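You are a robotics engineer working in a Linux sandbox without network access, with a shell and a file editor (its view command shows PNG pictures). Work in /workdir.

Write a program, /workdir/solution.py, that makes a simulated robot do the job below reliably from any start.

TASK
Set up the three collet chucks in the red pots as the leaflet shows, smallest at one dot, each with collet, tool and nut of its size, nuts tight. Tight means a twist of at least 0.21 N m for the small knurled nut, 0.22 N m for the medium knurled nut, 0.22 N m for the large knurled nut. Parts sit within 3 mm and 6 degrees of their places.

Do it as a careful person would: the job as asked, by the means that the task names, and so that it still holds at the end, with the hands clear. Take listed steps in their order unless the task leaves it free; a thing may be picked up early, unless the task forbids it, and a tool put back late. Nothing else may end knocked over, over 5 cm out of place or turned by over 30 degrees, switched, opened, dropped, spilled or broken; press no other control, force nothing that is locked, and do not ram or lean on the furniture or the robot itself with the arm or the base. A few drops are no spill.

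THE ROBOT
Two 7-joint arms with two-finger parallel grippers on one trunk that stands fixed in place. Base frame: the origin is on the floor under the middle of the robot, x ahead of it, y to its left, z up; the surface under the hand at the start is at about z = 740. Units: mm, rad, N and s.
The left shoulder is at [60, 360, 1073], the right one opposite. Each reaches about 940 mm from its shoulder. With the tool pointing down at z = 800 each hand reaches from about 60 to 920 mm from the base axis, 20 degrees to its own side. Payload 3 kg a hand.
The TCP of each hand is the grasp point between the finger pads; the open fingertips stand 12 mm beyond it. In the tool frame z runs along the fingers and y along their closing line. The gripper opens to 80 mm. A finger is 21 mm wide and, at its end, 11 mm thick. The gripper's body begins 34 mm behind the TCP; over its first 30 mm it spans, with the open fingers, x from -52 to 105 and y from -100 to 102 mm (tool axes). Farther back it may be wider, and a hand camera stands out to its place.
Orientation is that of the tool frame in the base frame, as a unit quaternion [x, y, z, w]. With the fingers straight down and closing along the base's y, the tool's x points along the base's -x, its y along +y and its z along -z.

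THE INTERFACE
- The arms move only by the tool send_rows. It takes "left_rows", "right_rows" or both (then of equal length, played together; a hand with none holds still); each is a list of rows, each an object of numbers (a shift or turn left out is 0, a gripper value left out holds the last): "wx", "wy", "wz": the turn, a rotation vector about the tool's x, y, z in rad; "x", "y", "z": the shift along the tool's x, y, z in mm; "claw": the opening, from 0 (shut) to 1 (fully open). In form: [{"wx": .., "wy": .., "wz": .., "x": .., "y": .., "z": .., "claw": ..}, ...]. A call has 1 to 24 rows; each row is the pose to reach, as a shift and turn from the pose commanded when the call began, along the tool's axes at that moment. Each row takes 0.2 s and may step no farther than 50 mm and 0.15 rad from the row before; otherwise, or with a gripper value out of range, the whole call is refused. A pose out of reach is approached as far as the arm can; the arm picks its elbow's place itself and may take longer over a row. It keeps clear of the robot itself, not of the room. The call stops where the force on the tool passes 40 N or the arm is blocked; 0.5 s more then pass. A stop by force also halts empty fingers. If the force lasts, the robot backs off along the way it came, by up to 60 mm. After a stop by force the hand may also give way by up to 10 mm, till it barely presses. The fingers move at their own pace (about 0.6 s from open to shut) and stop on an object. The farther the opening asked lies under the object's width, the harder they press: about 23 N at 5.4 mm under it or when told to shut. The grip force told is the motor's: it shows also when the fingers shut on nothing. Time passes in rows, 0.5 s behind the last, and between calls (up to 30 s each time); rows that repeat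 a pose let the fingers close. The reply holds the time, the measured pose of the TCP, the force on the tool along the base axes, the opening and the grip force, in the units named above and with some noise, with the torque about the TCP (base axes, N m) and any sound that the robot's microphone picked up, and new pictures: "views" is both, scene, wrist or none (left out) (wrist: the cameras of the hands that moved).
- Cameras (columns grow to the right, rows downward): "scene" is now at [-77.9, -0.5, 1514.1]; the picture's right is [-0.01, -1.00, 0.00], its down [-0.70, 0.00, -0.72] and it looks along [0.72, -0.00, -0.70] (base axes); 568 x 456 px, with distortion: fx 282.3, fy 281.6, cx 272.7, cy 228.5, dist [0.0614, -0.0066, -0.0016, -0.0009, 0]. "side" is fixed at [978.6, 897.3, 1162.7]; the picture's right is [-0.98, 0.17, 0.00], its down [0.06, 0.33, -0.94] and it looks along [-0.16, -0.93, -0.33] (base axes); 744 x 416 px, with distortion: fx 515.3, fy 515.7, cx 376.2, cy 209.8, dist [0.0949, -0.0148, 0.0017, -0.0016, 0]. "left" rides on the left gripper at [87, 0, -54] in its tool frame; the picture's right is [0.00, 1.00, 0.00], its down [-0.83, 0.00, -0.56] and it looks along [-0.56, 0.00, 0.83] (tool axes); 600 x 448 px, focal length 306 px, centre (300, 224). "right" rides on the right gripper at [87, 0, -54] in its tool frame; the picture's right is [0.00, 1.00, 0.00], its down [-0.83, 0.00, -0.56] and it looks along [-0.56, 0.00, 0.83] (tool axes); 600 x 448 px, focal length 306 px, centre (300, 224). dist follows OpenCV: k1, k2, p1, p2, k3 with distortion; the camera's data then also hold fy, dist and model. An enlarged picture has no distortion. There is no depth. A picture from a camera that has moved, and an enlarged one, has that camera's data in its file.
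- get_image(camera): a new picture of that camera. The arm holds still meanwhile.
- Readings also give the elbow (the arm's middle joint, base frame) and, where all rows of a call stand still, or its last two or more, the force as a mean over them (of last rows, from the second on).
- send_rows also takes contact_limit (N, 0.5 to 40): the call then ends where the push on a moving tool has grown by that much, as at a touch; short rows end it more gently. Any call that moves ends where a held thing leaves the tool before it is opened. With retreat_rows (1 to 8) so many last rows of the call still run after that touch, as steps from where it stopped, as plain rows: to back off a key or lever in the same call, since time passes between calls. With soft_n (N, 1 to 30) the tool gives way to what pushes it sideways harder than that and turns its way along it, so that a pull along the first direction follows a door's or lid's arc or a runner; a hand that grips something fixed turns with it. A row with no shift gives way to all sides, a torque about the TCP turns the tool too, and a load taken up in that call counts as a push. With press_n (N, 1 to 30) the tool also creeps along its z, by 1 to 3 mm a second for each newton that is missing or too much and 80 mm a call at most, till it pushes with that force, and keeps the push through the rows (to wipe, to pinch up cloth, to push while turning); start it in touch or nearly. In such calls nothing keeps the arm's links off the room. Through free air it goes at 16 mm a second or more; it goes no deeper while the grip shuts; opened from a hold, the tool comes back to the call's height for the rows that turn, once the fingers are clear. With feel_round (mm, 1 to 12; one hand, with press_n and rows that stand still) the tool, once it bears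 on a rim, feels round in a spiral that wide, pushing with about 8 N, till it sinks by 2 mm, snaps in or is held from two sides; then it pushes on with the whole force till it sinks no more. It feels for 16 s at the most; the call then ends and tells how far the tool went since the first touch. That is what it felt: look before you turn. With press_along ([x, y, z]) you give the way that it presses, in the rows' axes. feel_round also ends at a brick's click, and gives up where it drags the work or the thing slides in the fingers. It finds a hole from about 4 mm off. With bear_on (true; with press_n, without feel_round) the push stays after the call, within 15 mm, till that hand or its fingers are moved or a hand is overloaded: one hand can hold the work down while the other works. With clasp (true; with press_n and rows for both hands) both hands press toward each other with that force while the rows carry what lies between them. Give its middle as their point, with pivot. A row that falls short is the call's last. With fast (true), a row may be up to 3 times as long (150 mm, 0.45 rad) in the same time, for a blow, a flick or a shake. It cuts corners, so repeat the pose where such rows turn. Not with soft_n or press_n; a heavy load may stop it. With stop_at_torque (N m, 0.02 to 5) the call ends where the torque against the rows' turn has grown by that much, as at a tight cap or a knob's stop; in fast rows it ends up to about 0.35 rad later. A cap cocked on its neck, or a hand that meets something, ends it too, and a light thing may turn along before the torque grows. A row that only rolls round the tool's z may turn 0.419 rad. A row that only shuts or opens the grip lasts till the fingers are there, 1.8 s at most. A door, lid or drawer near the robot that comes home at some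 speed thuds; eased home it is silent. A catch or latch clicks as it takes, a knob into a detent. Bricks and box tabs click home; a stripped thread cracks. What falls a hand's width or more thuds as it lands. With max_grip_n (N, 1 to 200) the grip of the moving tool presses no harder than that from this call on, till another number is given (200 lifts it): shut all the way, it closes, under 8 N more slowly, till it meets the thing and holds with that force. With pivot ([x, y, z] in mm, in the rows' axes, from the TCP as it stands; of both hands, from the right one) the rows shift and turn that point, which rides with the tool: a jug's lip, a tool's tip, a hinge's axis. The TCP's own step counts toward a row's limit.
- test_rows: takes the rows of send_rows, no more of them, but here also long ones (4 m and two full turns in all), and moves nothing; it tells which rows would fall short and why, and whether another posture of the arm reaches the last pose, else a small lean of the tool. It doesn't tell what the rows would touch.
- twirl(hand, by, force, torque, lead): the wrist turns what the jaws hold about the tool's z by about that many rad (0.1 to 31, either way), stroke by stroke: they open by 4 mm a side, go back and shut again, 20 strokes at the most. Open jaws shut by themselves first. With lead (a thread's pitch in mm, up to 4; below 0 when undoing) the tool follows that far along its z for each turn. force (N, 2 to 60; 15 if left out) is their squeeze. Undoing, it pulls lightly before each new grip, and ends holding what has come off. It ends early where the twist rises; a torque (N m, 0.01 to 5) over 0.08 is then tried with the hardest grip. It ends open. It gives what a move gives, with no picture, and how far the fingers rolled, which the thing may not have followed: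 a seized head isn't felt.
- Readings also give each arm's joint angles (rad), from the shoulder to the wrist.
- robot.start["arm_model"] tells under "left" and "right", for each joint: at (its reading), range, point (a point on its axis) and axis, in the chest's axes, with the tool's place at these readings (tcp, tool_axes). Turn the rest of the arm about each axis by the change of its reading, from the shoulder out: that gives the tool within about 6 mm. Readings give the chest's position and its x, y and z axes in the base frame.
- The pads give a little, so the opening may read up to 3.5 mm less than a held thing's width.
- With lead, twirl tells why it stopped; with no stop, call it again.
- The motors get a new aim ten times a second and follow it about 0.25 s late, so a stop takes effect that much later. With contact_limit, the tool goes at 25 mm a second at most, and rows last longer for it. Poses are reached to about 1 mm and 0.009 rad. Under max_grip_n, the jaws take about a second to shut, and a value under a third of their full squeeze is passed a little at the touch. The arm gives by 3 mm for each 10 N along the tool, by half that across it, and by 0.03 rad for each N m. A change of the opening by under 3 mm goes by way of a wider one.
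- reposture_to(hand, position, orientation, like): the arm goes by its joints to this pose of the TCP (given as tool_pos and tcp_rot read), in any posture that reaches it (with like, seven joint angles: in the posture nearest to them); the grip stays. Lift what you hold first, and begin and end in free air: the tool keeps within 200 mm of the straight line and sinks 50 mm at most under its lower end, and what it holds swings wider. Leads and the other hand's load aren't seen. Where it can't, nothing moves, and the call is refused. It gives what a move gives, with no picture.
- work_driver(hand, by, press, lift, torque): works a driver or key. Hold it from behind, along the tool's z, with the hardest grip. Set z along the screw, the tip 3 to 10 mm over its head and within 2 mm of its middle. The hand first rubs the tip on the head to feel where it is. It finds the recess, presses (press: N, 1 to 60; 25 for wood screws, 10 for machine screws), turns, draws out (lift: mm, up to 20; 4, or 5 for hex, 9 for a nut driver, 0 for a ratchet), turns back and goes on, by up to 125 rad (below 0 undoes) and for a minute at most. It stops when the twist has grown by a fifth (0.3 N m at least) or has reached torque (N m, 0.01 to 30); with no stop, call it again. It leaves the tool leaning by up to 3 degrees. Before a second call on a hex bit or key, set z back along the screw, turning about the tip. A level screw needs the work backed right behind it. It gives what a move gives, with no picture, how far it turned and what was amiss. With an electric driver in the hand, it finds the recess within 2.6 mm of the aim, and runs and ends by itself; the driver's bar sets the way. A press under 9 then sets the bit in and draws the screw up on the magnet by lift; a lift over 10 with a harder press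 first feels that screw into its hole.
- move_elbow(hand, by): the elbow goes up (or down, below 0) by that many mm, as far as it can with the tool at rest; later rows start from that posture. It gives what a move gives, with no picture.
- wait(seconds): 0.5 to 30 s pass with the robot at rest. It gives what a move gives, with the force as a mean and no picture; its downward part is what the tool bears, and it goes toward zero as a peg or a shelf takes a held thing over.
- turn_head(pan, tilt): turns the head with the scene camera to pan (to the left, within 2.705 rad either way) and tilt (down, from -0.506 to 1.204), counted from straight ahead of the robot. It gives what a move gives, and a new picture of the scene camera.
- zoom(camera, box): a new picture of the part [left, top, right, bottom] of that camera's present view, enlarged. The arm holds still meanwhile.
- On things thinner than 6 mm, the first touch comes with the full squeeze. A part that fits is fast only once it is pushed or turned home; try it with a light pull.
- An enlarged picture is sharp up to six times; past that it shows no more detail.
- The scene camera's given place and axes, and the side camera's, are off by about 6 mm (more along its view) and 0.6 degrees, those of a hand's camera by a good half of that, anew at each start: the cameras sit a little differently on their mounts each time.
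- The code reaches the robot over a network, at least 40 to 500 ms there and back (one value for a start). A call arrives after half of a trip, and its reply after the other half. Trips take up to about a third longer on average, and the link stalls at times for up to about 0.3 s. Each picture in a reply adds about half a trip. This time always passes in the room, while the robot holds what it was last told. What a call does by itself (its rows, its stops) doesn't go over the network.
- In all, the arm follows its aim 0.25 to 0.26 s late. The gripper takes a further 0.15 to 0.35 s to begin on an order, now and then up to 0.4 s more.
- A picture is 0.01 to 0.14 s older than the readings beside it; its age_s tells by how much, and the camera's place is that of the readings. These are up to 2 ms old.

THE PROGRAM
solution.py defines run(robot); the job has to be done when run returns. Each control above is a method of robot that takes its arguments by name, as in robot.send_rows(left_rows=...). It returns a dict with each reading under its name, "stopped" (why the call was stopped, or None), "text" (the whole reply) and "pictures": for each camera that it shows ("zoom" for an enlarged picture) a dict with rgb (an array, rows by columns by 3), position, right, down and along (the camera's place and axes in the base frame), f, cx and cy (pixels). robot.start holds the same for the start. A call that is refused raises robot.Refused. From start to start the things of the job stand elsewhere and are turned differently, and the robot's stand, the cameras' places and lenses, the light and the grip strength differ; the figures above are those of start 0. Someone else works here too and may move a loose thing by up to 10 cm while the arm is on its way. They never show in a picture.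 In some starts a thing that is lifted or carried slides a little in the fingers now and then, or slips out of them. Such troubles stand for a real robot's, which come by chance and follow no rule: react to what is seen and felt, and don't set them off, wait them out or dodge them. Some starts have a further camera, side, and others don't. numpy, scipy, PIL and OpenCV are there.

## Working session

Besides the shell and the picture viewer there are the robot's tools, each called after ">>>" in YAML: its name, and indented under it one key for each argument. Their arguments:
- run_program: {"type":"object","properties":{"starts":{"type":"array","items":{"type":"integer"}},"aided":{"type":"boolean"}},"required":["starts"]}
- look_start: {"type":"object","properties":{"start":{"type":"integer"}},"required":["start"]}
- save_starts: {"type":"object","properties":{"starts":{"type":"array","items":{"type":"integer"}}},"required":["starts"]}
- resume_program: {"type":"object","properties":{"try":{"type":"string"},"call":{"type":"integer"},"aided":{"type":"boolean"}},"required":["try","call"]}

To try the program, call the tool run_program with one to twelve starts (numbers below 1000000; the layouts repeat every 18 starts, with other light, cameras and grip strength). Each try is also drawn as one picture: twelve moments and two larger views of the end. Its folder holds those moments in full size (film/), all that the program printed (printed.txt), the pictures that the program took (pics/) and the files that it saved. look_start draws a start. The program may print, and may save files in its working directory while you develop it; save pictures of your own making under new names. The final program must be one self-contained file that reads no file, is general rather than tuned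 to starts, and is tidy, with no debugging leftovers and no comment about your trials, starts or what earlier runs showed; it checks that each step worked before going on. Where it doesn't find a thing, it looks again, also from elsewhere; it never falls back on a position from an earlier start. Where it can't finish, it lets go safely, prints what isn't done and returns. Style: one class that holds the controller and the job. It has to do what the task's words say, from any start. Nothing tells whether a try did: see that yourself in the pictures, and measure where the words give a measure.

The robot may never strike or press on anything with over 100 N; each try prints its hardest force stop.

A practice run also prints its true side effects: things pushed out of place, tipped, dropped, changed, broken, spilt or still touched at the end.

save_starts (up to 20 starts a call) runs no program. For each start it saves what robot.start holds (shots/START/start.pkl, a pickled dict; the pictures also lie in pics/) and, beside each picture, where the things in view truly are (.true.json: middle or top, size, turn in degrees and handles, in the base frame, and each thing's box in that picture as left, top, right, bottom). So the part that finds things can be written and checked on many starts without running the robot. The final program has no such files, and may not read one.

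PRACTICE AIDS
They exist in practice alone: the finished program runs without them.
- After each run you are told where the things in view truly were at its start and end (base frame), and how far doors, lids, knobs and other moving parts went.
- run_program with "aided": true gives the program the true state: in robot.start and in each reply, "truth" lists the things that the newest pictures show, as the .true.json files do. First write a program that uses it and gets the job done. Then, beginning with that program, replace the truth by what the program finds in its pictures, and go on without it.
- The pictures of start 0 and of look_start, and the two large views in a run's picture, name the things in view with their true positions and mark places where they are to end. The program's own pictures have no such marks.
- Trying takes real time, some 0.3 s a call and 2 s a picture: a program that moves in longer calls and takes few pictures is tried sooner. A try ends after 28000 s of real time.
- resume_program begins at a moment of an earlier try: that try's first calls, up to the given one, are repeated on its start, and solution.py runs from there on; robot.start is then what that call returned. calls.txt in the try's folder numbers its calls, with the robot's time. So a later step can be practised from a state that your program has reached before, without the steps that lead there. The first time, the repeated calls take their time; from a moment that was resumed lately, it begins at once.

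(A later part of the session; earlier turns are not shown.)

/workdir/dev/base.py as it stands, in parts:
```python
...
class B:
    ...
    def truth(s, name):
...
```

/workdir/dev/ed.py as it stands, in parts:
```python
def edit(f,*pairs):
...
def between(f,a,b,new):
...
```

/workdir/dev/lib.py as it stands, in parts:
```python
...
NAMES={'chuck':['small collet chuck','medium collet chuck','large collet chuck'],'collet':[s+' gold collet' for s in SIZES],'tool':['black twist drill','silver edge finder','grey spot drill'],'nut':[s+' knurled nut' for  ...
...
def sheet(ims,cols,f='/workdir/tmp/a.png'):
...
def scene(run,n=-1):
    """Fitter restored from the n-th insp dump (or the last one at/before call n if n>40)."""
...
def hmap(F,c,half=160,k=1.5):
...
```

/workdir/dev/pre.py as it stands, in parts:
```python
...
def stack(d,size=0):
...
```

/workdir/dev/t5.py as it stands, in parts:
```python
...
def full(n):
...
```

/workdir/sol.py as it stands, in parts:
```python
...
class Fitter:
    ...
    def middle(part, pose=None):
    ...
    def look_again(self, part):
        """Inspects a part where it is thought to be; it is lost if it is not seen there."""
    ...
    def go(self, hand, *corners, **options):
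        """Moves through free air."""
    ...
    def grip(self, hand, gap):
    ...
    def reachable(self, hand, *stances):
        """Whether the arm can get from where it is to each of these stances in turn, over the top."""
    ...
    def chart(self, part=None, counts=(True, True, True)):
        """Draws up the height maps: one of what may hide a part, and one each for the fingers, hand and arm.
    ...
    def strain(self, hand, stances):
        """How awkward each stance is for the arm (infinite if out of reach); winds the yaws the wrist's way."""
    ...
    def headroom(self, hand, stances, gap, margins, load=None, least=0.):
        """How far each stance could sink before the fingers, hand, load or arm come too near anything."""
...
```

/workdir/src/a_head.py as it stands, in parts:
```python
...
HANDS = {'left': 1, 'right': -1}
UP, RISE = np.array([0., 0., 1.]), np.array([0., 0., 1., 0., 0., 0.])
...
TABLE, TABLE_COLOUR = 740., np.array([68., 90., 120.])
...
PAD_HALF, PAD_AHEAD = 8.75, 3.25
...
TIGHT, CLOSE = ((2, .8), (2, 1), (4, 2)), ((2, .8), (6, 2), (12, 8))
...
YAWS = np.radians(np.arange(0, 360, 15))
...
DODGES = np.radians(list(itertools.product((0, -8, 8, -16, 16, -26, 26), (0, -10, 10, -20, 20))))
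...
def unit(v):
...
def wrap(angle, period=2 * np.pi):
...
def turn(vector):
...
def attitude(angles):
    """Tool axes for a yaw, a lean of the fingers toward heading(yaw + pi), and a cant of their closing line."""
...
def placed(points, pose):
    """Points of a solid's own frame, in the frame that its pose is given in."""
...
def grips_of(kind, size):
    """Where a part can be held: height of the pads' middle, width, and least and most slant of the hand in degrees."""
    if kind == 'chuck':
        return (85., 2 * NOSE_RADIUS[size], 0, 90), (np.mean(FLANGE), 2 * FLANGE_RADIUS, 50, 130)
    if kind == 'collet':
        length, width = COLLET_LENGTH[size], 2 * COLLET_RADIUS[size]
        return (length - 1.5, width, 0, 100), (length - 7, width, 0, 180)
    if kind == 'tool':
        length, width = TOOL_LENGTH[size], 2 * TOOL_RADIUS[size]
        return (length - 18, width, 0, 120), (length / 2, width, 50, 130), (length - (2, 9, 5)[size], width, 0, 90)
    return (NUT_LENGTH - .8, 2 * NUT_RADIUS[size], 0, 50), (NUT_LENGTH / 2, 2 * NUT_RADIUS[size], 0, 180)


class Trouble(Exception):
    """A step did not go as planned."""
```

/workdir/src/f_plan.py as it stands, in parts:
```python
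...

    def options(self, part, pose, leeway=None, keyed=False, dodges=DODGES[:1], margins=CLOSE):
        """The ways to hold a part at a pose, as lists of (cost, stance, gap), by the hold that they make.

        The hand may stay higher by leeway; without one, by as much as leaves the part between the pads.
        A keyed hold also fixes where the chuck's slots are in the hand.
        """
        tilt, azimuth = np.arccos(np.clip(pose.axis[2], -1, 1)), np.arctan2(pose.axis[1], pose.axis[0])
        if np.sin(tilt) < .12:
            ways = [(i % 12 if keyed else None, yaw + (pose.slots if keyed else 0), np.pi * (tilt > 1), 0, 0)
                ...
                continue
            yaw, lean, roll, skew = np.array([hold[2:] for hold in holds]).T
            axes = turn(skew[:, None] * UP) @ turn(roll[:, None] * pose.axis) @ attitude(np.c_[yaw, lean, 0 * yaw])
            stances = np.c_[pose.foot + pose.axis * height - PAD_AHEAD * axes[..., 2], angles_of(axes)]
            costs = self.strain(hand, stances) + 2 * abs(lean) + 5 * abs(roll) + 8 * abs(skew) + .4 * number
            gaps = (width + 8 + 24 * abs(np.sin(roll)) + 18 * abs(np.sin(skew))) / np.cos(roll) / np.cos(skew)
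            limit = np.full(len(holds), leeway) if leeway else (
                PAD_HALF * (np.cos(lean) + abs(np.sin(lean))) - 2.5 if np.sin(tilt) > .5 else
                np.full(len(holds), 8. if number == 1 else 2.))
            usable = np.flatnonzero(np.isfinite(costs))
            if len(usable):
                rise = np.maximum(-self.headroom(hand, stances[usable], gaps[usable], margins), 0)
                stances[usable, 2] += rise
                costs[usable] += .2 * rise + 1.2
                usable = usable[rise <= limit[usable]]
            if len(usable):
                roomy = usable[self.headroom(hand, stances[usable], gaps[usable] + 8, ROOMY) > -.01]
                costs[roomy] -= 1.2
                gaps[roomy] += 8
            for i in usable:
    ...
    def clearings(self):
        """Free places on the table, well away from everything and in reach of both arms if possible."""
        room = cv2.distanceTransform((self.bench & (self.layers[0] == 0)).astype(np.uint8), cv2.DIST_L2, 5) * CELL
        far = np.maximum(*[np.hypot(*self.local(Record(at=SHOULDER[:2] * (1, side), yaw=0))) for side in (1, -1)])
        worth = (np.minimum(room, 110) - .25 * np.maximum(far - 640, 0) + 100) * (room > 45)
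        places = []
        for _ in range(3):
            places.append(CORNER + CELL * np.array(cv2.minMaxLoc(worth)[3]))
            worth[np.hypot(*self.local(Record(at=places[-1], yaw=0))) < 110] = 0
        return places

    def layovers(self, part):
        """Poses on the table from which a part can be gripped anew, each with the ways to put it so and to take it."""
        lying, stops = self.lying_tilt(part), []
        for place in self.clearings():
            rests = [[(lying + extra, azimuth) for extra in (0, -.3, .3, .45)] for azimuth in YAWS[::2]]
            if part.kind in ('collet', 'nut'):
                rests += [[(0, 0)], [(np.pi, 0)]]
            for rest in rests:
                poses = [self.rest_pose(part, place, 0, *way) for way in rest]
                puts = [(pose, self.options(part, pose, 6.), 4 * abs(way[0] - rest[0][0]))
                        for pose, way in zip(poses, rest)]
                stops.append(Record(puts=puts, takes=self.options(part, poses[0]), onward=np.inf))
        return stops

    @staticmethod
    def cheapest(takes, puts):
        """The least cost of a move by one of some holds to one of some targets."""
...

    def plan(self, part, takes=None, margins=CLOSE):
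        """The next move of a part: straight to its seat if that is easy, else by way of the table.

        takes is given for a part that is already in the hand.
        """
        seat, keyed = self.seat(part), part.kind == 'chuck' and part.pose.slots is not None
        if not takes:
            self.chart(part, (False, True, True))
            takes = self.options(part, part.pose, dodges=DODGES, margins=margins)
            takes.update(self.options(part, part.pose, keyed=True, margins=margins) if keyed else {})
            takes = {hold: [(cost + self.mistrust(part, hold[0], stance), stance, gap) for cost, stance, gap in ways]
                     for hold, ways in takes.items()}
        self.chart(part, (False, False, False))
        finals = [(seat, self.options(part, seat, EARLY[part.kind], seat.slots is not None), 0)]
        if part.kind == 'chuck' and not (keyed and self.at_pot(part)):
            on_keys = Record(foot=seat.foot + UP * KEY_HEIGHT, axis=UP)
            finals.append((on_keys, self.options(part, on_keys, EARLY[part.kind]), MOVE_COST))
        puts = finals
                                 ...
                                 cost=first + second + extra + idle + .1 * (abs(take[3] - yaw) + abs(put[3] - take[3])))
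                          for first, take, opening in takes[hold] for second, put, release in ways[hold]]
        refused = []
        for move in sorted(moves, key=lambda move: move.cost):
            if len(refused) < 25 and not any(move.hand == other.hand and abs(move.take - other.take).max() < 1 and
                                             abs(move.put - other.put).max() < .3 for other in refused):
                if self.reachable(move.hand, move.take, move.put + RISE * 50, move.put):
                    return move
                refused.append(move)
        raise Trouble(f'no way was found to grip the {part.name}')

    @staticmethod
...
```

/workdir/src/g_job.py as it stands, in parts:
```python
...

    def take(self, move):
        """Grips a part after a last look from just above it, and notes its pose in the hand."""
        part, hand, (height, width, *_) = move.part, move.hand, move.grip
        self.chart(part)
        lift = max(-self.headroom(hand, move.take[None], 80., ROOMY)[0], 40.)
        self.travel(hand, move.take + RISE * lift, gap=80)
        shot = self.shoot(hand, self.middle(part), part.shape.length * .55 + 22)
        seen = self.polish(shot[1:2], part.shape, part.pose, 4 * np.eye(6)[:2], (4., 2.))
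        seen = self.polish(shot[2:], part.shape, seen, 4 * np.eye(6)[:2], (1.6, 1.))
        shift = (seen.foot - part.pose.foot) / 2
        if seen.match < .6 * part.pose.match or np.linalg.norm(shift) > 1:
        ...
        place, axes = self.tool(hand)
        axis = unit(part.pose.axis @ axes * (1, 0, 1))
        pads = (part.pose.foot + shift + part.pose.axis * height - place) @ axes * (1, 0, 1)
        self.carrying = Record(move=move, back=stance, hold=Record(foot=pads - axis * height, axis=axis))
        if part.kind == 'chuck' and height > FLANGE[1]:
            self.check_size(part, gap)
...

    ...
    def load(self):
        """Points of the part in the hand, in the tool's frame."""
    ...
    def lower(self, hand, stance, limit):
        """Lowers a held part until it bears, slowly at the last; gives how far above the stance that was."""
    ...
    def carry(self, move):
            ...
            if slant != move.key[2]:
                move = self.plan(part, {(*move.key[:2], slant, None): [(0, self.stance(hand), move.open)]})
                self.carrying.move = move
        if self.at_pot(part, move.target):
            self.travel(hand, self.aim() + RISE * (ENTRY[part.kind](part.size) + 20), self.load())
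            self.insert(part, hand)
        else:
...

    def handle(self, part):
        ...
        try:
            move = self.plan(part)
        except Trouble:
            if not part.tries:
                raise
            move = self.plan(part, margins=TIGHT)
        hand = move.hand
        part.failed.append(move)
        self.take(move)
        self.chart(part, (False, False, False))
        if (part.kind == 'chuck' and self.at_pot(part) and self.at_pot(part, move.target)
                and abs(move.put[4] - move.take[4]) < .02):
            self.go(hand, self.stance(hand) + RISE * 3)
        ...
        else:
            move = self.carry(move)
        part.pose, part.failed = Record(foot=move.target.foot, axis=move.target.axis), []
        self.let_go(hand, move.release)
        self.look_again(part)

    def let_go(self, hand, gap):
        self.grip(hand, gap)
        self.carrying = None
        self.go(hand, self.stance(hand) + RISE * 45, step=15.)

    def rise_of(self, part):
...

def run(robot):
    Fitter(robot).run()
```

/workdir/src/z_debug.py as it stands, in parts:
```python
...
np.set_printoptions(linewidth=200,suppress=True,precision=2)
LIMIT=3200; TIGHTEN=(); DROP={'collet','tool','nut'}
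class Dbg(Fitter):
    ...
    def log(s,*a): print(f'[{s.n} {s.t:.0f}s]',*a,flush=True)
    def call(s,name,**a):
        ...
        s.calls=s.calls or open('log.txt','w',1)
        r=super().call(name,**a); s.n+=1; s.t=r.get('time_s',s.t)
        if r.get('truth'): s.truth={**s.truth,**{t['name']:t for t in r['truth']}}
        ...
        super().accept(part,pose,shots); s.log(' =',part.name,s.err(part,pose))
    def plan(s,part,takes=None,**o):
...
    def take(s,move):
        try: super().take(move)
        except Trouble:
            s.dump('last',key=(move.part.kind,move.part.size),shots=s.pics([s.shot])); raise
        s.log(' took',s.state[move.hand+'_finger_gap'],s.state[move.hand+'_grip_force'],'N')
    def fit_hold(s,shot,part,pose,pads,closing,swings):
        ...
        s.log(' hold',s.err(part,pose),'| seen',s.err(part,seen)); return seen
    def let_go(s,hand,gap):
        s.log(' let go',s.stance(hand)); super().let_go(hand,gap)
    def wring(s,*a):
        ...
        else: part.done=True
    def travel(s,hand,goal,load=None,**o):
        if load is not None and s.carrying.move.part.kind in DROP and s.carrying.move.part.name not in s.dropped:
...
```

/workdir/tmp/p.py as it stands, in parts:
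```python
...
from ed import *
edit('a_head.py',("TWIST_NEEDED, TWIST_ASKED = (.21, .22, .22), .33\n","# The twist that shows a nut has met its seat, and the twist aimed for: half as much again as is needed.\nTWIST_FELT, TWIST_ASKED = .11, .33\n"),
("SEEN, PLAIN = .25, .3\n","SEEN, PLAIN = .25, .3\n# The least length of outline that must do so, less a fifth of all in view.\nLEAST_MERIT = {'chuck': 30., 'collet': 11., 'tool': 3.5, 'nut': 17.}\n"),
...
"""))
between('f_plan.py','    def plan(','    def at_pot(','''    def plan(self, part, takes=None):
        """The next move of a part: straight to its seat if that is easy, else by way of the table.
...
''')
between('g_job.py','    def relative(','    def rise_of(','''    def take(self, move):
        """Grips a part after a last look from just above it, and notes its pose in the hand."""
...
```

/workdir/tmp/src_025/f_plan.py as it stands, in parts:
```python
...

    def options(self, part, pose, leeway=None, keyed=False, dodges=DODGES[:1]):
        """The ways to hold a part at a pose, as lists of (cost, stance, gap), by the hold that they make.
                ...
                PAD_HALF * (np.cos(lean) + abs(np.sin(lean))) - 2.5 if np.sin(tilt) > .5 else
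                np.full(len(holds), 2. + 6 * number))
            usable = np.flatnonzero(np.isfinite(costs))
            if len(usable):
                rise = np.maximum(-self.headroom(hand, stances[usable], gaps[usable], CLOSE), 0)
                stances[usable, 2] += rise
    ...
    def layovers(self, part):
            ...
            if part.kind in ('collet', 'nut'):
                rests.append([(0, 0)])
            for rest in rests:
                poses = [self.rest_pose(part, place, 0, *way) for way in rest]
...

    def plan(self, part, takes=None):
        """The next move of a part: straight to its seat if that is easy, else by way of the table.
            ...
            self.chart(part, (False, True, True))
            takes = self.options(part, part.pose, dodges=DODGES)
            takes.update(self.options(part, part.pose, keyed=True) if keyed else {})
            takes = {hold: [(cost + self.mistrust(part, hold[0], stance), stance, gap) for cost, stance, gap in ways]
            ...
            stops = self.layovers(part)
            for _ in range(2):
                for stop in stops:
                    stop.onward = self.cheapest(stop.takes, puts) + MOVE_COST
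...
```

```bash
cd /workdir/dev && export OMP_NUM_THREADS=1 OPENBLAS_NUM_THREADS=1 && python - <<'E'
from ed import *
edit('a_head.py',(""", (length / 2, width, 50, 130), (length - (2, 9, 5)[size], width, 0, 90)
""",""", (length / 2, width, 50, 130)
"""))
edit('f_plan.py',("np.full(len(holds), 8. if number == 1 else 2.))","np.full(len(holds), 2. + 6 * number))"),
("""                rests += [[(0, 0)], [(np.pi, 0)]]
""","""                rests.append([(0, 0)])
"""),("            for _ in range(3):\n                for stop in stops:","            for _ in range(2):\n                for stop in stops:"),
("keyed=False, dodges=DODGES[:1], margins=CLOSE):","keyed=False, dodges=DODGES[:1]):"),
("gaps[usable], margins), 0)","gaps[usable], CLOSE), 0)"),
("    def plan(self, part, takes=None, margins=CLOSE):","    def plan(self, part, takes=None):"),
("dodges=DODGES, margins=margins)","dodges=DODGES)"),("keyed=True, margins=margins)","keyed=True)"),
("""    @staticmethod
    def mistrust(""",'''    def pinches(self, part, hand):
        """Any ways at all to pinch a part in a tight place, be it by its ends or its very top: (cost, stance, width)."""
        pose, cloud = part.pose, placed(part.shape.cloud[::5], part.pose)
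        *angles, along, aside = (a.ravel() for a in np.meshgrid(
            YAWS + np.arctan2(pose.axis[1], pose.axis[0]), np.linspace(-.8, .8, 9), (-.25, 0, .25), (-.3, 0, .3), (-6, 0, 6)))
        axes = attitude(np.stack(angles, 1))
        pads = self.middle(part) + pose.axis * along[:, None] * part.shape.length + axes[..., 0] * aside[:, None]
        stances = np.c_[pads - PAD_AHEAD * axes[..., 2], np.stack(angles, 1)]
        endwise = abs(axes[..., 1] @ pose.axis) > .96
        widths = np.where(endwise, np.ptp(axes[..., 1] @ cloud[::4].T, axis=1), 2 * part.shape.radius)
        costs = self.strain(hand, stances) + abs(stances[:, 4:]).sum(1) + 3 * abs(along) + .1 * abs(aside)
        usable = np.isfinite(costs) & (widths < 76) & np.where(endwise, along == 0, abs(axes[..., 1] @ pose.axis) < .3)
        stances, costs, widths, axes = stances[usable], costs[usable], widths[usable], axes[usable]
        stances[:, 2] += np.maximum(-self.headroom(hand, stances, np.minimum(widths + 6, 80), TIGHT), 0)
        found = []
        for cost, stance, width, frame in zip(costs, stances, widths, axes):
            x, y, z = ((cloud - stance[:3]) @ frame).T
            caught = (abs(x) < PAD_HALF - 2) & (abs(z - PAD_AHEAD) < PAD_HALF - 2)
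            if caught.any() and z.min() > -30 and min(y[caught].max(), -y[caught].min()) > .8 * abs(y[abs(z - z[caught].max()) < 6]).max():
                found.append((cost + 12 * (1 - np.ptp(y[caught]) / width) + self.mistrust(part, hand, stance), stance, width))
        return found

    def plan_escape(self, part):
        """A move that only gets a part out into the open, the way up that it is."""
        self.chart(part, (False, True, True))
        takes = sorted(((*pinch, hand) for hand in HANDS for pinch in self.pinches(part, hand)), key=lambda take: take[0])
        self.chart(part, (False, False, False))
        drop = TABLE - placed(part.shape.cloud, part.pose)[:, 2].min()
        for (_, take, width, hand), place in itertools.islice(itertools.product(takes, self.clearings()), 45):
            shift = np.r_[place - self.middle(part)[:2], drop]
            put = (take + np.r_[shift, 0, 0, 0])[None]
            if np.isfinite(self.strain(hand, put)[0]):
                put[:, 2] += np.maximum(-self.headroom(hand, put, width + 6, CLOSE), 0)
                if put[0, 2] < take[2] + drop + 12 and self.reachable(hand, take, put[0]):
                    return Record(part=part, hand=hand, take=take, put=put[0], open=min(width + 6, 80),
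                                  target=Record(foot=part.pose.foot + shift, axis=part.pose.axis))
        raise Trouble(f'no way was found to grip the {part.name}')

    @staticmethod
    def mistrust('''),
("""                refused.append(move)
        raise Trouble(f'no way was found to grip the {part.name}')
""","""                refused.append(move)
        return None
"""),
("""        takes is given for a part that is already in the hand.
""","""        takes is given for a part that is already in the hand. Gives None if there is no such move.
"""))
edit('g_job.py',("""        try:
            move = self.plan(part)
        except Trouble:
            if not part.tries:
                raise
            move = self.plan(part, margins=TIGHT)
        hand = move.hand
        part.failed.append(move)
        self.take(move)
        self.chart(part, (False, False, False))
        if (part.kind""","""        move = self.plan(part) if len(part.failed) % 4 < 3 else None
        if not move:
            return self.dislodge(part)
        hand = move.hand
        self.take(move)
        if (part.kind"""),
("""        part.pose, part.failed = Record(foot=move.target.foot, axis=move.target.axis), []
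        self.let_go(hand, move.release)
        self.look_again(part)

    def let_go(self, hand, gap):
        self.grip(hand, gap)
        self.carrying = None
        self.go(hand, self.stance(hand) + RISE * 45, step=15.)
""",'''        return self.let_go(move)

    def dislodge(self, part):
        """Moves a part that cannot be gripped well where it is to a free place on the table."""
        move = self.plan_escape(part)
        if self.pinch(move) < 2:
            raise Trouble(f'the fingers missed the {part.name}')
        self.go(move.hand, self.stance(move.hand) + RISE * 30, step=6.)
        self.travel(move.hand, move.put + RISE * 30, self.load())
        self.lower(move.hand, move.put, 4)
        self.let_go(move)

    def let_go(self, move):
        part, hand = move.part, move.hand
        part.pose, part.failed = Record(foot=move.target.foot, axis=move.target.axis), []
        self.grip(hand, move.release)
        self.carrying = None
        self.go(hand, self.stance(hand) + RISE * 45, step=15.)
        self.look_again(part)
'''),
("""                move = self.plan(part, {(*move.key[:2], slant, None): [(0, self.stance(hand), move.open)]})
                self.carrying.move = move
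""","""                move = self.plan(part, {(*move.key[:2], slant, None): [(0, self.stance(hand), move.open)]})
                if not move:
                    raise Trouble(f'the {part.name} has swung too far')
                self.carrying.move = move
"""),
("""    def take(self, move):
        \"\"\"Grips a part after a last look from just above it, and notes its pose in the hand.\"\"\"
        part, hand, (height, width, *_) = move.part, move.hand, move.grip
        self.chart(part)
""","""    def pinch(self, move):
        \"\"\"Grips a part after a last look from just above it, notes its pose in the hand and gives the gap.\"\"\"
        part, hand = move.part, move.hand
        part.failed.append(move)
        self.chart(part)
"""),
("""        axis = unit(part.pose.axis @ axes * (1, 0, 1))
        pads = (part.pose.foot + shift + part.pose.axis * height - place) @ axes * (1, 0, 1)
        self.carrying = Record(move=move, back=stance, hold=Record(foot=pads - axis * height, axis=axis))
        if part.kind""",'''        hold = Record(foot=(part.pose.foot + shift - place) @ axes, axis=part.pose.axis @ axes)
        self.carrying = Record(move=move, back=stance, hold=hold)
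        self.chart(part, (False, False, False))
        return gap

    def take(self, move):
        """Grips a part across its axis, which the pads bring square between them."""
        part, (height, width, *_), gap = move.part, move.grip, self.pinch(move)
        hold = self.carrying.hold
        pads, hold.axis = (hold.foot + hold.axis * height) * (1, 0, 1), unit(hold.axis * (1, 0, 1))
        hold.foot = pads - hold.axis * height
        if part.kind'''))
edit('f_plan.py',("open=min(width + 6, 80),\n","open=min(width + 6, 80),\n                                  release=min(width + 12, 80),\n"))
s=open('/workdir/src/z_debug.py').read()
i=s.index("    def travel(s,hand,goal"); j=s.index("def run(robot):")
s=s[:i]+'''    armed=None
    def carry(s,move):
        if move.part.kind in DROP and move.part.name not in s.dropped:
            s.dropped+=(move.part.name,); s.armed=np.random.randint(2,20)
        try: return super().carry(move)
        finally: s.armed=None
    def plan_escape(s,part):
        t=time.process_time(); m=super().plan_escape(part); s.log('ESCAPE',part.name,m.hand,m.take,m.put,round(m.open),f'cpu {time.process_time()-t:.1f}'); return m
    def set_up(s,kind):
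        for p in s.parts.values():
            if p.kind==kind and getattr(s,'bad',{}).get(p.size): p.done=True
        try: super().set_up(kind)
        except Trouble:
            if not DROP: raise
            s.bad=getattr(s,'bad',{})
            for p in s.parts.values():
                if p.kind==kind and not p.done: s.log('FAILED',p.name,s.truth[NAMES[kind][p.size]]['centre'],s.truth[NAMES[kind][p.size]]['tilt']); s.bad[p.size]=p.done=True
'''+s[j:]
s=s.replace("""        r=super().call(name,**a); s.n+=1;""","""        if s.armed is not None and name=='send_rows' and 'contact_limit' not in a:
            h=[k for k in a if k.endswith('_rows')][0]
            if s.armed<len(a[h]):
                for row in a[h][s.armed:]: row['claw']=min(s.state[h[:-5]+'_finger_gap']/80+.12,1)
                a[h]=a[h][:s.armed+3]; s.armed=None; s.call(name,**a); s.log('DROP at',s.stance(h[:-5])); s.grip(h[:-5],0); raise Trouble('dropped for practice')
            s.armed-=len(a[h])
        r=super().call(name,**a); s.n+=1;""")
s=s.replace("""    def plan(s,part,takes=None,**o):
        t=time.process_time(); m=super().plan(part,takes,**o)
""","""    def plan(s,part,takes=None,**o):
        t=time.process_time(); m=super().plan(part,takes,**o)
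        if not m: return s.log('NOPLAN',part.name)
""")
s=s.replace("""    def take(s,move):
        try: super().take(move)""","""    def pinch(s,move):
        try: gap=super().pinch(move)""").replace("""'_grip_force'],'N')""","""'_grip_force'],'N'); return gap""")
s=s.replace("""    def let_go(s,hand,gap):
        s.log(' let go',s.stance(hand)); super().let_go(hand,gap)""","""    def let_go(s,m):
        s.log(' let go',s.stance(m.hand)); super().let_go(m)""")
open('/workdir/src/z_debug.py','w').write(s)
E
cat > w2.py <<'E'
from lib import *
ims=[]
for spec in sys.argv[1:]:
    run,n,kind,size=spec.split(':'); F,d=scene(run,int(n)); p=F.parts[kind,int(size)]
    p.pose=d['fits'][0] if d['keys']==[(kind,int(size))] and d['fits'][0] else p.pose
    if not hasattr(p.pose,'slots'): p.pose.slots=None
    F.spots=[s for s in F.spots if not all(F.parts[s.kind,k].pose for k in range(3))]; F.chart(); ims.append(hmap(F,F.middle(p),140,1.1)); F.chart(p,(False,True,True))
    t=F.options(p,p.pose,dodges=DODGES); print(spec,F.middle(p),p.pose.axis,sum(map(len,t.values())),[(k[0][0],*k[1:3],len(v)) for k,v in t.items()][:10])
    t0=time.time()
    for h in HANDS:
        P=sorted(F.pinches(p,h),key=lambda x:x[0]); print('  ',h,len(P),[(round(float(c),1),s,round(float(w))) for c,s,w in P[:1]],round(time.time()-t0,1))
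    try: m=F.plan_escape(p); print('  escape',m.hand,m.take,m.put,m.open)
    except Trouble as e: print('  ',e)
sheet(ims,4)
E
cd .. && ./build.sh dbg && cd dev && timeout 400 python w2.py 026_start15:764:collet:0 026_start2:789:collet:0 026_start7:1418:tool:0 026_start10:1804:tool:0 025_start4:287:collet:0 025_start13:172:chuck:1 025_start12:619:tool:1
```

```text
026_start15:764:collet:0 [632.75 -37.7  748.18] [-0.79  0.6   0.15] 0 []
   left 7 [(0.4, array([631.99, -38.71, 755.36,  -2.22,   0.4 ,   0.  ]), 29)] 0.1
   right 5 [(4.9, array([631.64, -39.17, 755.79,  -2.22,   0.6 ,   0.  ]), 29)] 0.3
  escape left [631.99 -38.71 755.36  -2.22   0.4    0.  ] [489.24  -1.01 755.36  -2.22   0.4    0.  ] 34.88950467385996
026_start2:789:collet:0 [675.23 -69.3  753.75] [ 0.  0. -1.] 0 []
   left 0 [] 0.3
   right 33 [(2.3, array([676.49, -69.3 , 762.29,   3.14,  -0.4 ,   0.  ]), 17)] 0.7
   no way was found to grip the small collet
026_start7:1418:tool:0 [636.01  37.39 784.4 ] [0. 0. 1.] 0 []
   left 0 [] 0.5
   right 0 [] 0.9
   no way was found to grip the small tool
026_start10:1804:tool:0 [653.64  24.62 784.4 ] [0. 0. 1.] 0 []
   left 10 [(2.7, array([660.43,  24.62, 818.65,  -3.14,  -0.4 ,   0.  ]), 8)] 0.4
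   right 4 [(4.6, array([660.43,  24.62, 818.65,   3.14,  -0.4 ,   0.  ]), 8)] 0.9
  escape left [660.43  24.62 819.47  -0.     0.4    0.  ] [496.79 122.   808.07  -0.     0.4    0.  ] 13.8
025_start4:287:collet:0 [ 700.61 -322.07  753.75] [0. 0. 1.] 2 [('r', 0, 0, 1), ('r', 1, 0, 1)]
   left 0 [] 0.0
   right 87 [(-1.3, array([ 700.82, -322.84,  758.64,    0.26,    0.  ,    0.25]), 17)] 0.5
  escape right [ 700.82 -322.84  758.64    0.26    0.      0.25] [ 440.21 -108.78  758.64    0.26    0.      0.25] 23.0
025_start13:172:chuck:1 [843.72 269.03 764.14] [ 0.64 -0.72  0.27] 54 [('l', 0, -85, 6), ('l', 0, -80, 7), ('l', 0, -75, 4), ('l', 0, -70, 1), ('l', 0, -90, 1), ('l', 0, 90, 1), ('l', 0, 80, 1), ('l', 0, 85, 1), ('l', 1, -85, 2), ('l', 1, -80, 7)]
   left 22 [(1.3, array([843.19, 269.39, 775.78,  -0.59,  -0.2 ,   0.  ]), 46)] 0.1
   right 0 [] 0.1
  escape left [843.19 269.39 775.78  -0.59  -0.2    0.  ] [ 499.46 -133.64  775.78   -0.59   -0.2     0.  ] 52.0
025_start12:619:tool:1 [678.71 -44.43 744.9 ] [ 0.7  -0.71  0.  ] 173 [('l', 0, -85, 3), ('l', 0, -90, 2), ('l', 0, 85, 4), ('l', 0, 90, 4), ('l', 1, -90, 2), ('l', 1, -85, 2), ('l', 1, -80, 2), ('l', 1, 80, 4), ('l', 1, 85, 4), ('l', 1, 90, 4)]
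   left 32 [(1.1, array([678.71, -44.43, 752.8 ,   0.52,   0.  ,   0.  ]), 69)] 0.1
   right 65 [(0.1, array([678.71, -44.43, 752.8 ,   2.35,   0.  ,   0.  ]), 10)] 0.2
  escape right [678.71 -44.43 752.8    2.35   0.     0.  ] [438.    34.   752.8    2.35   0.     0.  ] 15.8
```

```bash
cd /workdir/dev && export OMP_NUM_THREADS=1 OPENBLAS_NUM_THREADS=1 && python - <<'E'
from ed import *
between('f_plan.py',"    def pinches(","    @staticmethod\n    def mistrust(",'''    def pinches(self, part, hand):
        """All ways to pinch a part in a tight place, be it by its ends or its very top, as (cost, stance, gap)."""
        axis, cloud = part.pose.axis, placed(part.shape.cloud[::5], part.pose)
        ways = np.array(list(itertools.product(YAWS + np.arctan2(axis[1], axis[0]), np.linspace(-.8, .8, 9),
                                               (-.25, 0, .25), (-.3, 0, .3), (-6, 0, 6))))
        angles, along, aside, axes = ways[:, :3], ways[:, 3:4], ways[:, 4:], attitude(ways[:, :3])
        pads = self.middle(part) + axis * along * part.shape.length + axes[..., 0] * aside
        stances, endwise = np.c_[pads - PAD_AHEAD * axes[..., 2], angles], abs(axes[..., 1] @ axis)
        gaps = 6 + np.where(endwise > .5, np.ptp(axes[..., 1] @ cloud[::4].T, axis=1), 2 * part.shape.radius)
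        costs = self.strain(hand, stances) + abs(ways[:, 1:]) @ (1, 3, 3, .1)
        usable = np.isfinite(costs) & (gaps < 80) & ((endwise < .3) | (endwise > .96) & (along[:, 0] == 0))
        stances, costs, gaps, axes = stances[usable], costs[usable], gaps[usable], axes[usable]
        stances[:, 2] += np.maximum(-self.headroom(hand, stances, gaps, TIGHT), 0)
        found = []
        for cost, stance, gap, frame in zip(costs, stances, gaps, axes):
            x, y, z = ((cloud - stance[:3]) @ frame).T
            caught = (abs(x) < PAD_HALF - 2) & (abs(z - PAD_AHEAD) < PAD_HALF - 2)
            if caught.any() and z.min() > -30:
                # The pads must meet the part where its sides are steep, or they squeeze it out.
                firmness = min(y[caught].max(), -y[caught].min()) / abs(y[abs(z - z[caught].max()) < 6]).max()
                if firmness > .8:
                    found.append((cost + 15 * (1 - firmness) + self.mistrust(part, hand, stance), stance, gap))
        return found

    def plan_escape(self, part):
        """A move that only gets a part out into the open, the way up that it is."""
        self.chart(part, (False, True, True))
        takes = sorted(((*way, hand) for hand in HANDS for way in self.pinches(part, hand)), key=lambda way: way[0])
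        self.chart(part, (False, False, False))
        middle, spins = self.middle(part), np.repeat(wrap(YAWS[::2]), 3)
        height = middle[2] + TABLE - placed(part.shape.cloud, part.pose)[:, 2].min()
        places, turns = np.c_[np.tile(self.clearings(), (12, 1)), np.full(36, height)], turn(spins[:, None] * UP)
        for _, take, gap, hand in takes[:20]:
            puts = np.c_[places + turns @ (take[:3] - middle), take[3] + spins, np.tile(take[4:], (36, 1))]
            rise = np.maximum(-self.headroom(hand, puts, gap + 6, CLOSE), 0)
            puts[:, 2] += rise
            costs = self.strain(hand, puts) + .3 * abs(spins) + .3 * rise
            best = costs.argmin()
            if costs[best] < 9 and self.reachable(hand, take, puts[best]):
                target = Record(foot=places[best] + turns[best] @ (part.pose.foot - middle), axis=turns[best] @ part.pose.axis)
                return Record(part=part, hand=hand, take=take, put=puts[best], open=gap, release=gap + 6, target=target)
        raise Trouble(f'no way was found to grip the {part.name}')

''')
edit('g_job.py',("""        self.lower(move.hand, move.put, 4)
""","""        self.lower(move.hand, move.put + RISE * 1.5, 4)
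"""))
edit('z_debug.py',("DROP={'collet','tool','nut'}","DROP={'chuck','collet','tool','nut'}"),("LIMIT=3200","LIMIT=4200"))
E
cd .. && ./build.sh dbg && cd dev && timeout 400 python w2.py 026_start15:764:collet:0 026_start2:789:collet:0 026_start10:1804:tool:0 025_start4:287:collet:0 | cut -c1-200
```

```text
026_start15:764:collet:0 [632.75 -37.7  748.18] [-0.79  0.6   0.15] 0 []
   left 7 [(0.7, array([631.99, -38.71, 755.36,  -2.22,   0.4 ,   0.  ]), 35)] 0.1
   right 5 [(5.2, array([631.64, -39.17, 755.79,  -2.22,   0.6 ,   0.  ]), 35)] 0.4
  escape left [631.99 -38.71 755.36  -2.22   0.4    0.  ] [489.85  -1.26 755.36  -1.69   0.4    0.  ] 34.88950467385996
026_start2:789:collet:0 [675.23 -69.3  753.75] [ 0.  0. -1.] 0 []
   left 0 [] 0.5
   right 33 [(2.4, array([676.49, -69.3 , 762.29,   3.14,  -0.4 ,   0.  ]), 23)] 1.2
  escape right [676.49 -69.3  762.29   3.14  -0.4    0.  ] [488.63 -88.9  762.29   4.19  -0.4    0.  ] 23.0
026_start10:1804:tool:0 [653.64  24.62 784.4 ] [0. 0. 1.] 0 []
   left 10 [(2.6, array([660.43,  24.62, 819.47,  -0.  ,   0.4 ,   0.  ]), 14)] 0.6
   right 4 [(4.6, array([660.43,  24.62, 819.47,   0.  ,   0.4 ,   0.  ]), 14)] 1.2
  escape left [660.43  24.62 819.47  -0.     0.4    0.  ] [496.79 122.   808.07  -0.     0.4    0.  ] 13.8
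025_start4:287:collet:0 [ 700.61 -322.07  753.75] [0. 0. 1.] 2 [('r', 0, 0, 1), ('r', 1, 0, 1)]
   left 0 [] 0.0
   right 87 [(-0.6, array([ 700.61, -322.07,  752.8 ,    0.  ,    0.  ,    0.  ]), 23)] 0.7
  escape right [ 700.61 -322.07  752.8     0.      0.      0.  ] [438.    2.  752.8   0.    0.    0. ] 23.0
```

```bash
cd /workdir; ls; wc -l src/*; cat build.sh; cat src/z_debug.py
```

```text
build.sh
dev
pics
runs
shots
sol.py
solution.py
src
start0
tmp
   191 src/a_head.py
    26 src/b_init.py
   359 src/c_see.py
   330 src/d_parts.py
   212 src/e_move.py
   177 src/f_plan.py
   317 src/g_job.py
   109 src/z_debug.py
  1721 total
#!/bin/sh
cd /workdir; cat src/[a-y]_*.py > sol.py
if [ "$1" = dbg ]; then cat sol.py src/z_debug.py > solution.py; fi
if [ "$1" = final ]; then cp sol.py solution.py; fi


# ======================================================================= DEBUG (dev only)
import pickle, time, traceback
NAMES={'chuck':['small collet chuck','medium collet chuck','large collet chuck'],'collet':[s+' gold collet' for s in SIZES],'tool':['black twist drill','silver edge finder','grey spot drill'],'nut':[s+' knurled nut' for s in SIZES]}
np.set_printoptions(linewidth=200,suppress=True,precision=2)
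LIMIT=4200; TIGHTEN=(); DROP={'chuck','collet','tool','nut'}
class Dbg(Fitter):
    n=0; truth={}; t=0; k=0; calls=None; dropped=()
    def log(s,*a): print(f'[{s.n} {s.t:.0f}s]',*a,flush=True)
    def call(s,name,**a):
        if s.t>LIMIT: raise RuntimeError('time limit')
        s.calls=s.calls or open('log.txt','w',1)
        if s.armed is not None and name=='send_rows' and 'contact_limit' not in a:
            h=[k for k in a if k.endswith('_rows')][0]
            if s.armed<len(a[h]):
                for row in a[h][s.armed:]: row['claw']=min(s.state[h[:-5]+'_finger_gap']/80+.12,1)
                a[h]=a[h][:s.armed+3]; s.armed=None; s.call(name,**a); s.log('DROP at',s.stance(h[:-5])); s.grip(h[:-5],0); raise Trouble('dropped for practice')
            s.armed-=len(a[h])
        r=super().call(name,**a); s.n+=1; s.t=r.get('time_s',s.t)
        if r.get('truth'): s.truth={**s.truth,**{t['name']:t for t in r['truth']}}
        h=a.get('hand') or ([k for k in a if k.endswith('_rows')] or ['     '])[0][:-5]
        if name=='test_rows':
            if 'fall short' in r['text']: s.log('TEST',r['text'][:100])
        elif h:
            print(s.n,f'{s.t:.0f}',name,h,len(a.get(h+'_rows',())),a.get('contact_limit',''),s.stance(h),r[h+'_contact_force'],r[h+'_finger_gap'],r[h+'_grip_force'],r[h+'_joint angles'],r[h+'_elbow'],r['stopped'] or '',*[l for l in r['text'].split('\n') if 'sound' in l or 'heard' in l],file=s.calls)
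            if name=='twirl' or 'feel_round' in a or r['stopped'] and 'as much as was asked' not in r['stopped'] and 'amount asked' not in r['stopped']:
                s.log('  ',name,str(r['stopped'])[:100],r[h+'_tool_pos'],r[h+'_contact_force'],r[h+'_finger_gap'],r['text'].split('rolled')[-1][:24].replace('\n',' ')*(name=='twirl'))
        return r
    def follow(s,hand,*corners,**o):
        r=super().follow(hand,*corners,**o); e=s.stance(hand)-corners[-1]
        if not r and (abs(e[:3]).max()>4 or abs(e[3:]).max()>.04): s.log('SHORT',hand,corners[-1],e,s.state[hand+'_joint angles'])
        return r
    def err(s,part,pose):
        t=s.truth.get(NAMES[part.kind][part.size]); c=pose.foot+pose.axis*part.shape.length/2
        o=f'{c.round()} t{np.degrees(np.arccos(np.clip(pose.axis[2],-1,1))):.0f} m{getattr(pose,"match",0):.2f}'
        if t: o+=f' E{(c-t["centre"]).round(1)} tt{t["tilt"]}'
        if getattr(pose,'slots',None) is not None: o+=f' sl {np.degrees(pose.slots):.0f}'+(f'/{(t["yaw"]+90)%180:.0f}' if t else '')
        return o
    def dump(s,tag,**d):
        s.k+=1
        d.update(mount=s.mount,pots=s.pots,holes=s.holes,row=s.row,truth=s.truth,heights=s.heights.astype(np.float16),poses={k:p.pose for k,p in s.parts.items()},
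                 firsts={k:p.first for k,p in s.parts.items()},done={k:p.done for k,p in s.parts.items()},state={k:v for k,v in s.state.items() if k.startswith(tuple(HANDS))},spotlist=[dict(vars(p),shape=None) for p in s.spots])
        import gzip; pickle.dump(d,gzip.open(f'd{s.n:04d}_{tag}.pkl.gz','wb',1))
    def pics(s,shots): return [(v[0].hand,{k:x for k,x in v[0].picture.items()},v[0].gap) for v in shots]
    def refine_mounts(s,views):
        if len(views)==12: return super().refine_mounts(views)
        s.dump('calib',views=s.pics([[v] for v in views]),weight=s.mount_weight,ground=s.ground,bench=s.bench,leaflet=s.leaflet)
        super().refine_mounts(views)
    def read_dots(s,v):
        super().read_dots(v); s.log('dots',s.pots.ravel())
    def shoot(s,*a):
        s.shot=super().shoot(*a); return s.shot
    def mark_changes(s,v):
        s.dump('survey',views=s.pics([[x] for x in v])); super().mark_changes(v)
    def try_spots(s,kind,spots):
        s.log('spots',kind,' '.join(f'({p.place[0]:.0f},{p.place[1]:.0f}){getattr(p.pose,"merit",0):.0f}' for p in spots),'| true',[s.truth[n]['centre'] for n in NAMES[kind] if n in s.truth]); super().try_spots(kind,spots)
    def inspect(s,spot,parts,lengthwise=None):
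        t=time.process_time(); shots,poses=super().inspect(spot,parts,lengthwise)
        s.dump('insp',spot=spot,keys=[(p.kind,p.size) for p in parts],shots=s.pics(shots),fits=poses,lengthwise=lengthwise)
        if len(parts)>1 or not poses[0]: s.log('insp',parts[0].kind,spot.round(),' '.join(f'{p.size}:{q.match:.2f}/{q.merit:.0f}' for p,q in zip(parts,poses) if q),f'cpu {time.process_time()-t:.1f}')
        return shots,poses
    def accept(s,part,pose,shots):
        super().accept(part,pose,shots); s.log(' =',part.name,s.err(part,pose))
    def plan(s,part,takes=None,**o):
        t=time.process_time(); m=super().plan(part,takes,**o)
        if not m: return s.log('NOPLAN',part.name)
        s.log('REPLAN' if takes else 'TIGHTPLAN' if o else 'PLAN',part.name,m.hand,m.key[1:],m.take,m.put,round(m.open),round(m.release),f'cost {m.cost:.1f} cpu {time.process_time()-t:.1f}'); return m
    def pinch(s,move):
        try: gap=super().pinch(move)
        except Trouble:
            s.dump('last',key=(move.part.kind,move.part.size),shots=s.pics([s.shot])); raise
        s.log(' took',s.state[move.hand+'_finger_gap'],s.state[move.hand+'_grip_force'],'N'); return gap
    def fit_hold(s,shot,part,pose,pads,closing,swings):
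        seen=super().fit_hold(shot,part,pose,pads,closing,swings)
        s.dump('hold',key=(part.kind,part.size),shots=s.pics([shot]),fits=[pose,seen],tool=s.tool(shot[0].hand),pads=pads,swings=swings)
        s.log(' hold',s.err(part,pose),'| seen',s.err(part,seen)); return seen
    def let_go(s,m):
        s.log(' let go',s.stance(m.hand)); super().let_go(m)
    def wring(s,*a):
        n=s.n; r=super().wring(*a); s.log('  wring',r,(s.n-n)//4,'strokes'); return r
    def tighten(s,part):
        def ang(): return s.truth[NAMES['nut'][part.size]]['yaw']-s.truth[NAMES['chuck'][part.size]]['yaw'] if s.truth else 0
        if part.size in TIGHTEN:
            if not hasattr(part,'y0'): part.y0=ang()
            super().tighten(part); s.log('TIGHT',part.name,'phi',wrap(part.y0-ang(),360))
        else: part.done=True
    armed=None
    def carry(s,move):
        if move.part.kind in DROP and move.part.name not in s.dropped:
            s.dropped+=(move.part.name,); s.armed=np.random.randint(2,20)
        try: return super().carry(move)
        finally: s.armed=None
    def plan_escape(s,part):
        t=time.process_time(); m=super().plan_escape(part); s.log('ESCAPE',part.name,m.hand,m.take,m.put,round(m.open),f'cpu {time.process_time()-t:.1f}'); return m
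    def set_up(s,kind):
        for p in s.parts.values():
            if p.kind==kind and getattr(s,'bad',{}).get(p.size): p.done=True
        try: super().set_up(kind)
        except Trouble:
            if not DROP: raise
            s.bad=getattr(s,'bad',{})
            for p in s.parts.values():
                if p.kind==kind and not p.done: s.log('FAILED',p.name,s.truth[NAMES[kind][p.size]]['centre'],s.truth[NAMES[kind][p.size]]['tilt']); s.bad[p.size]=p.done=True
def run(robot):
    d=Dbg(robot)
    try: d.run()
    except Exception as e: print(traceback.format_exc() if 'time limit' not in str(e) else 'TIME')
    print(' '*2100); print('END',d.n,d.t,''.join('+' if p.done else '-' for p in d.parts.values()))
```

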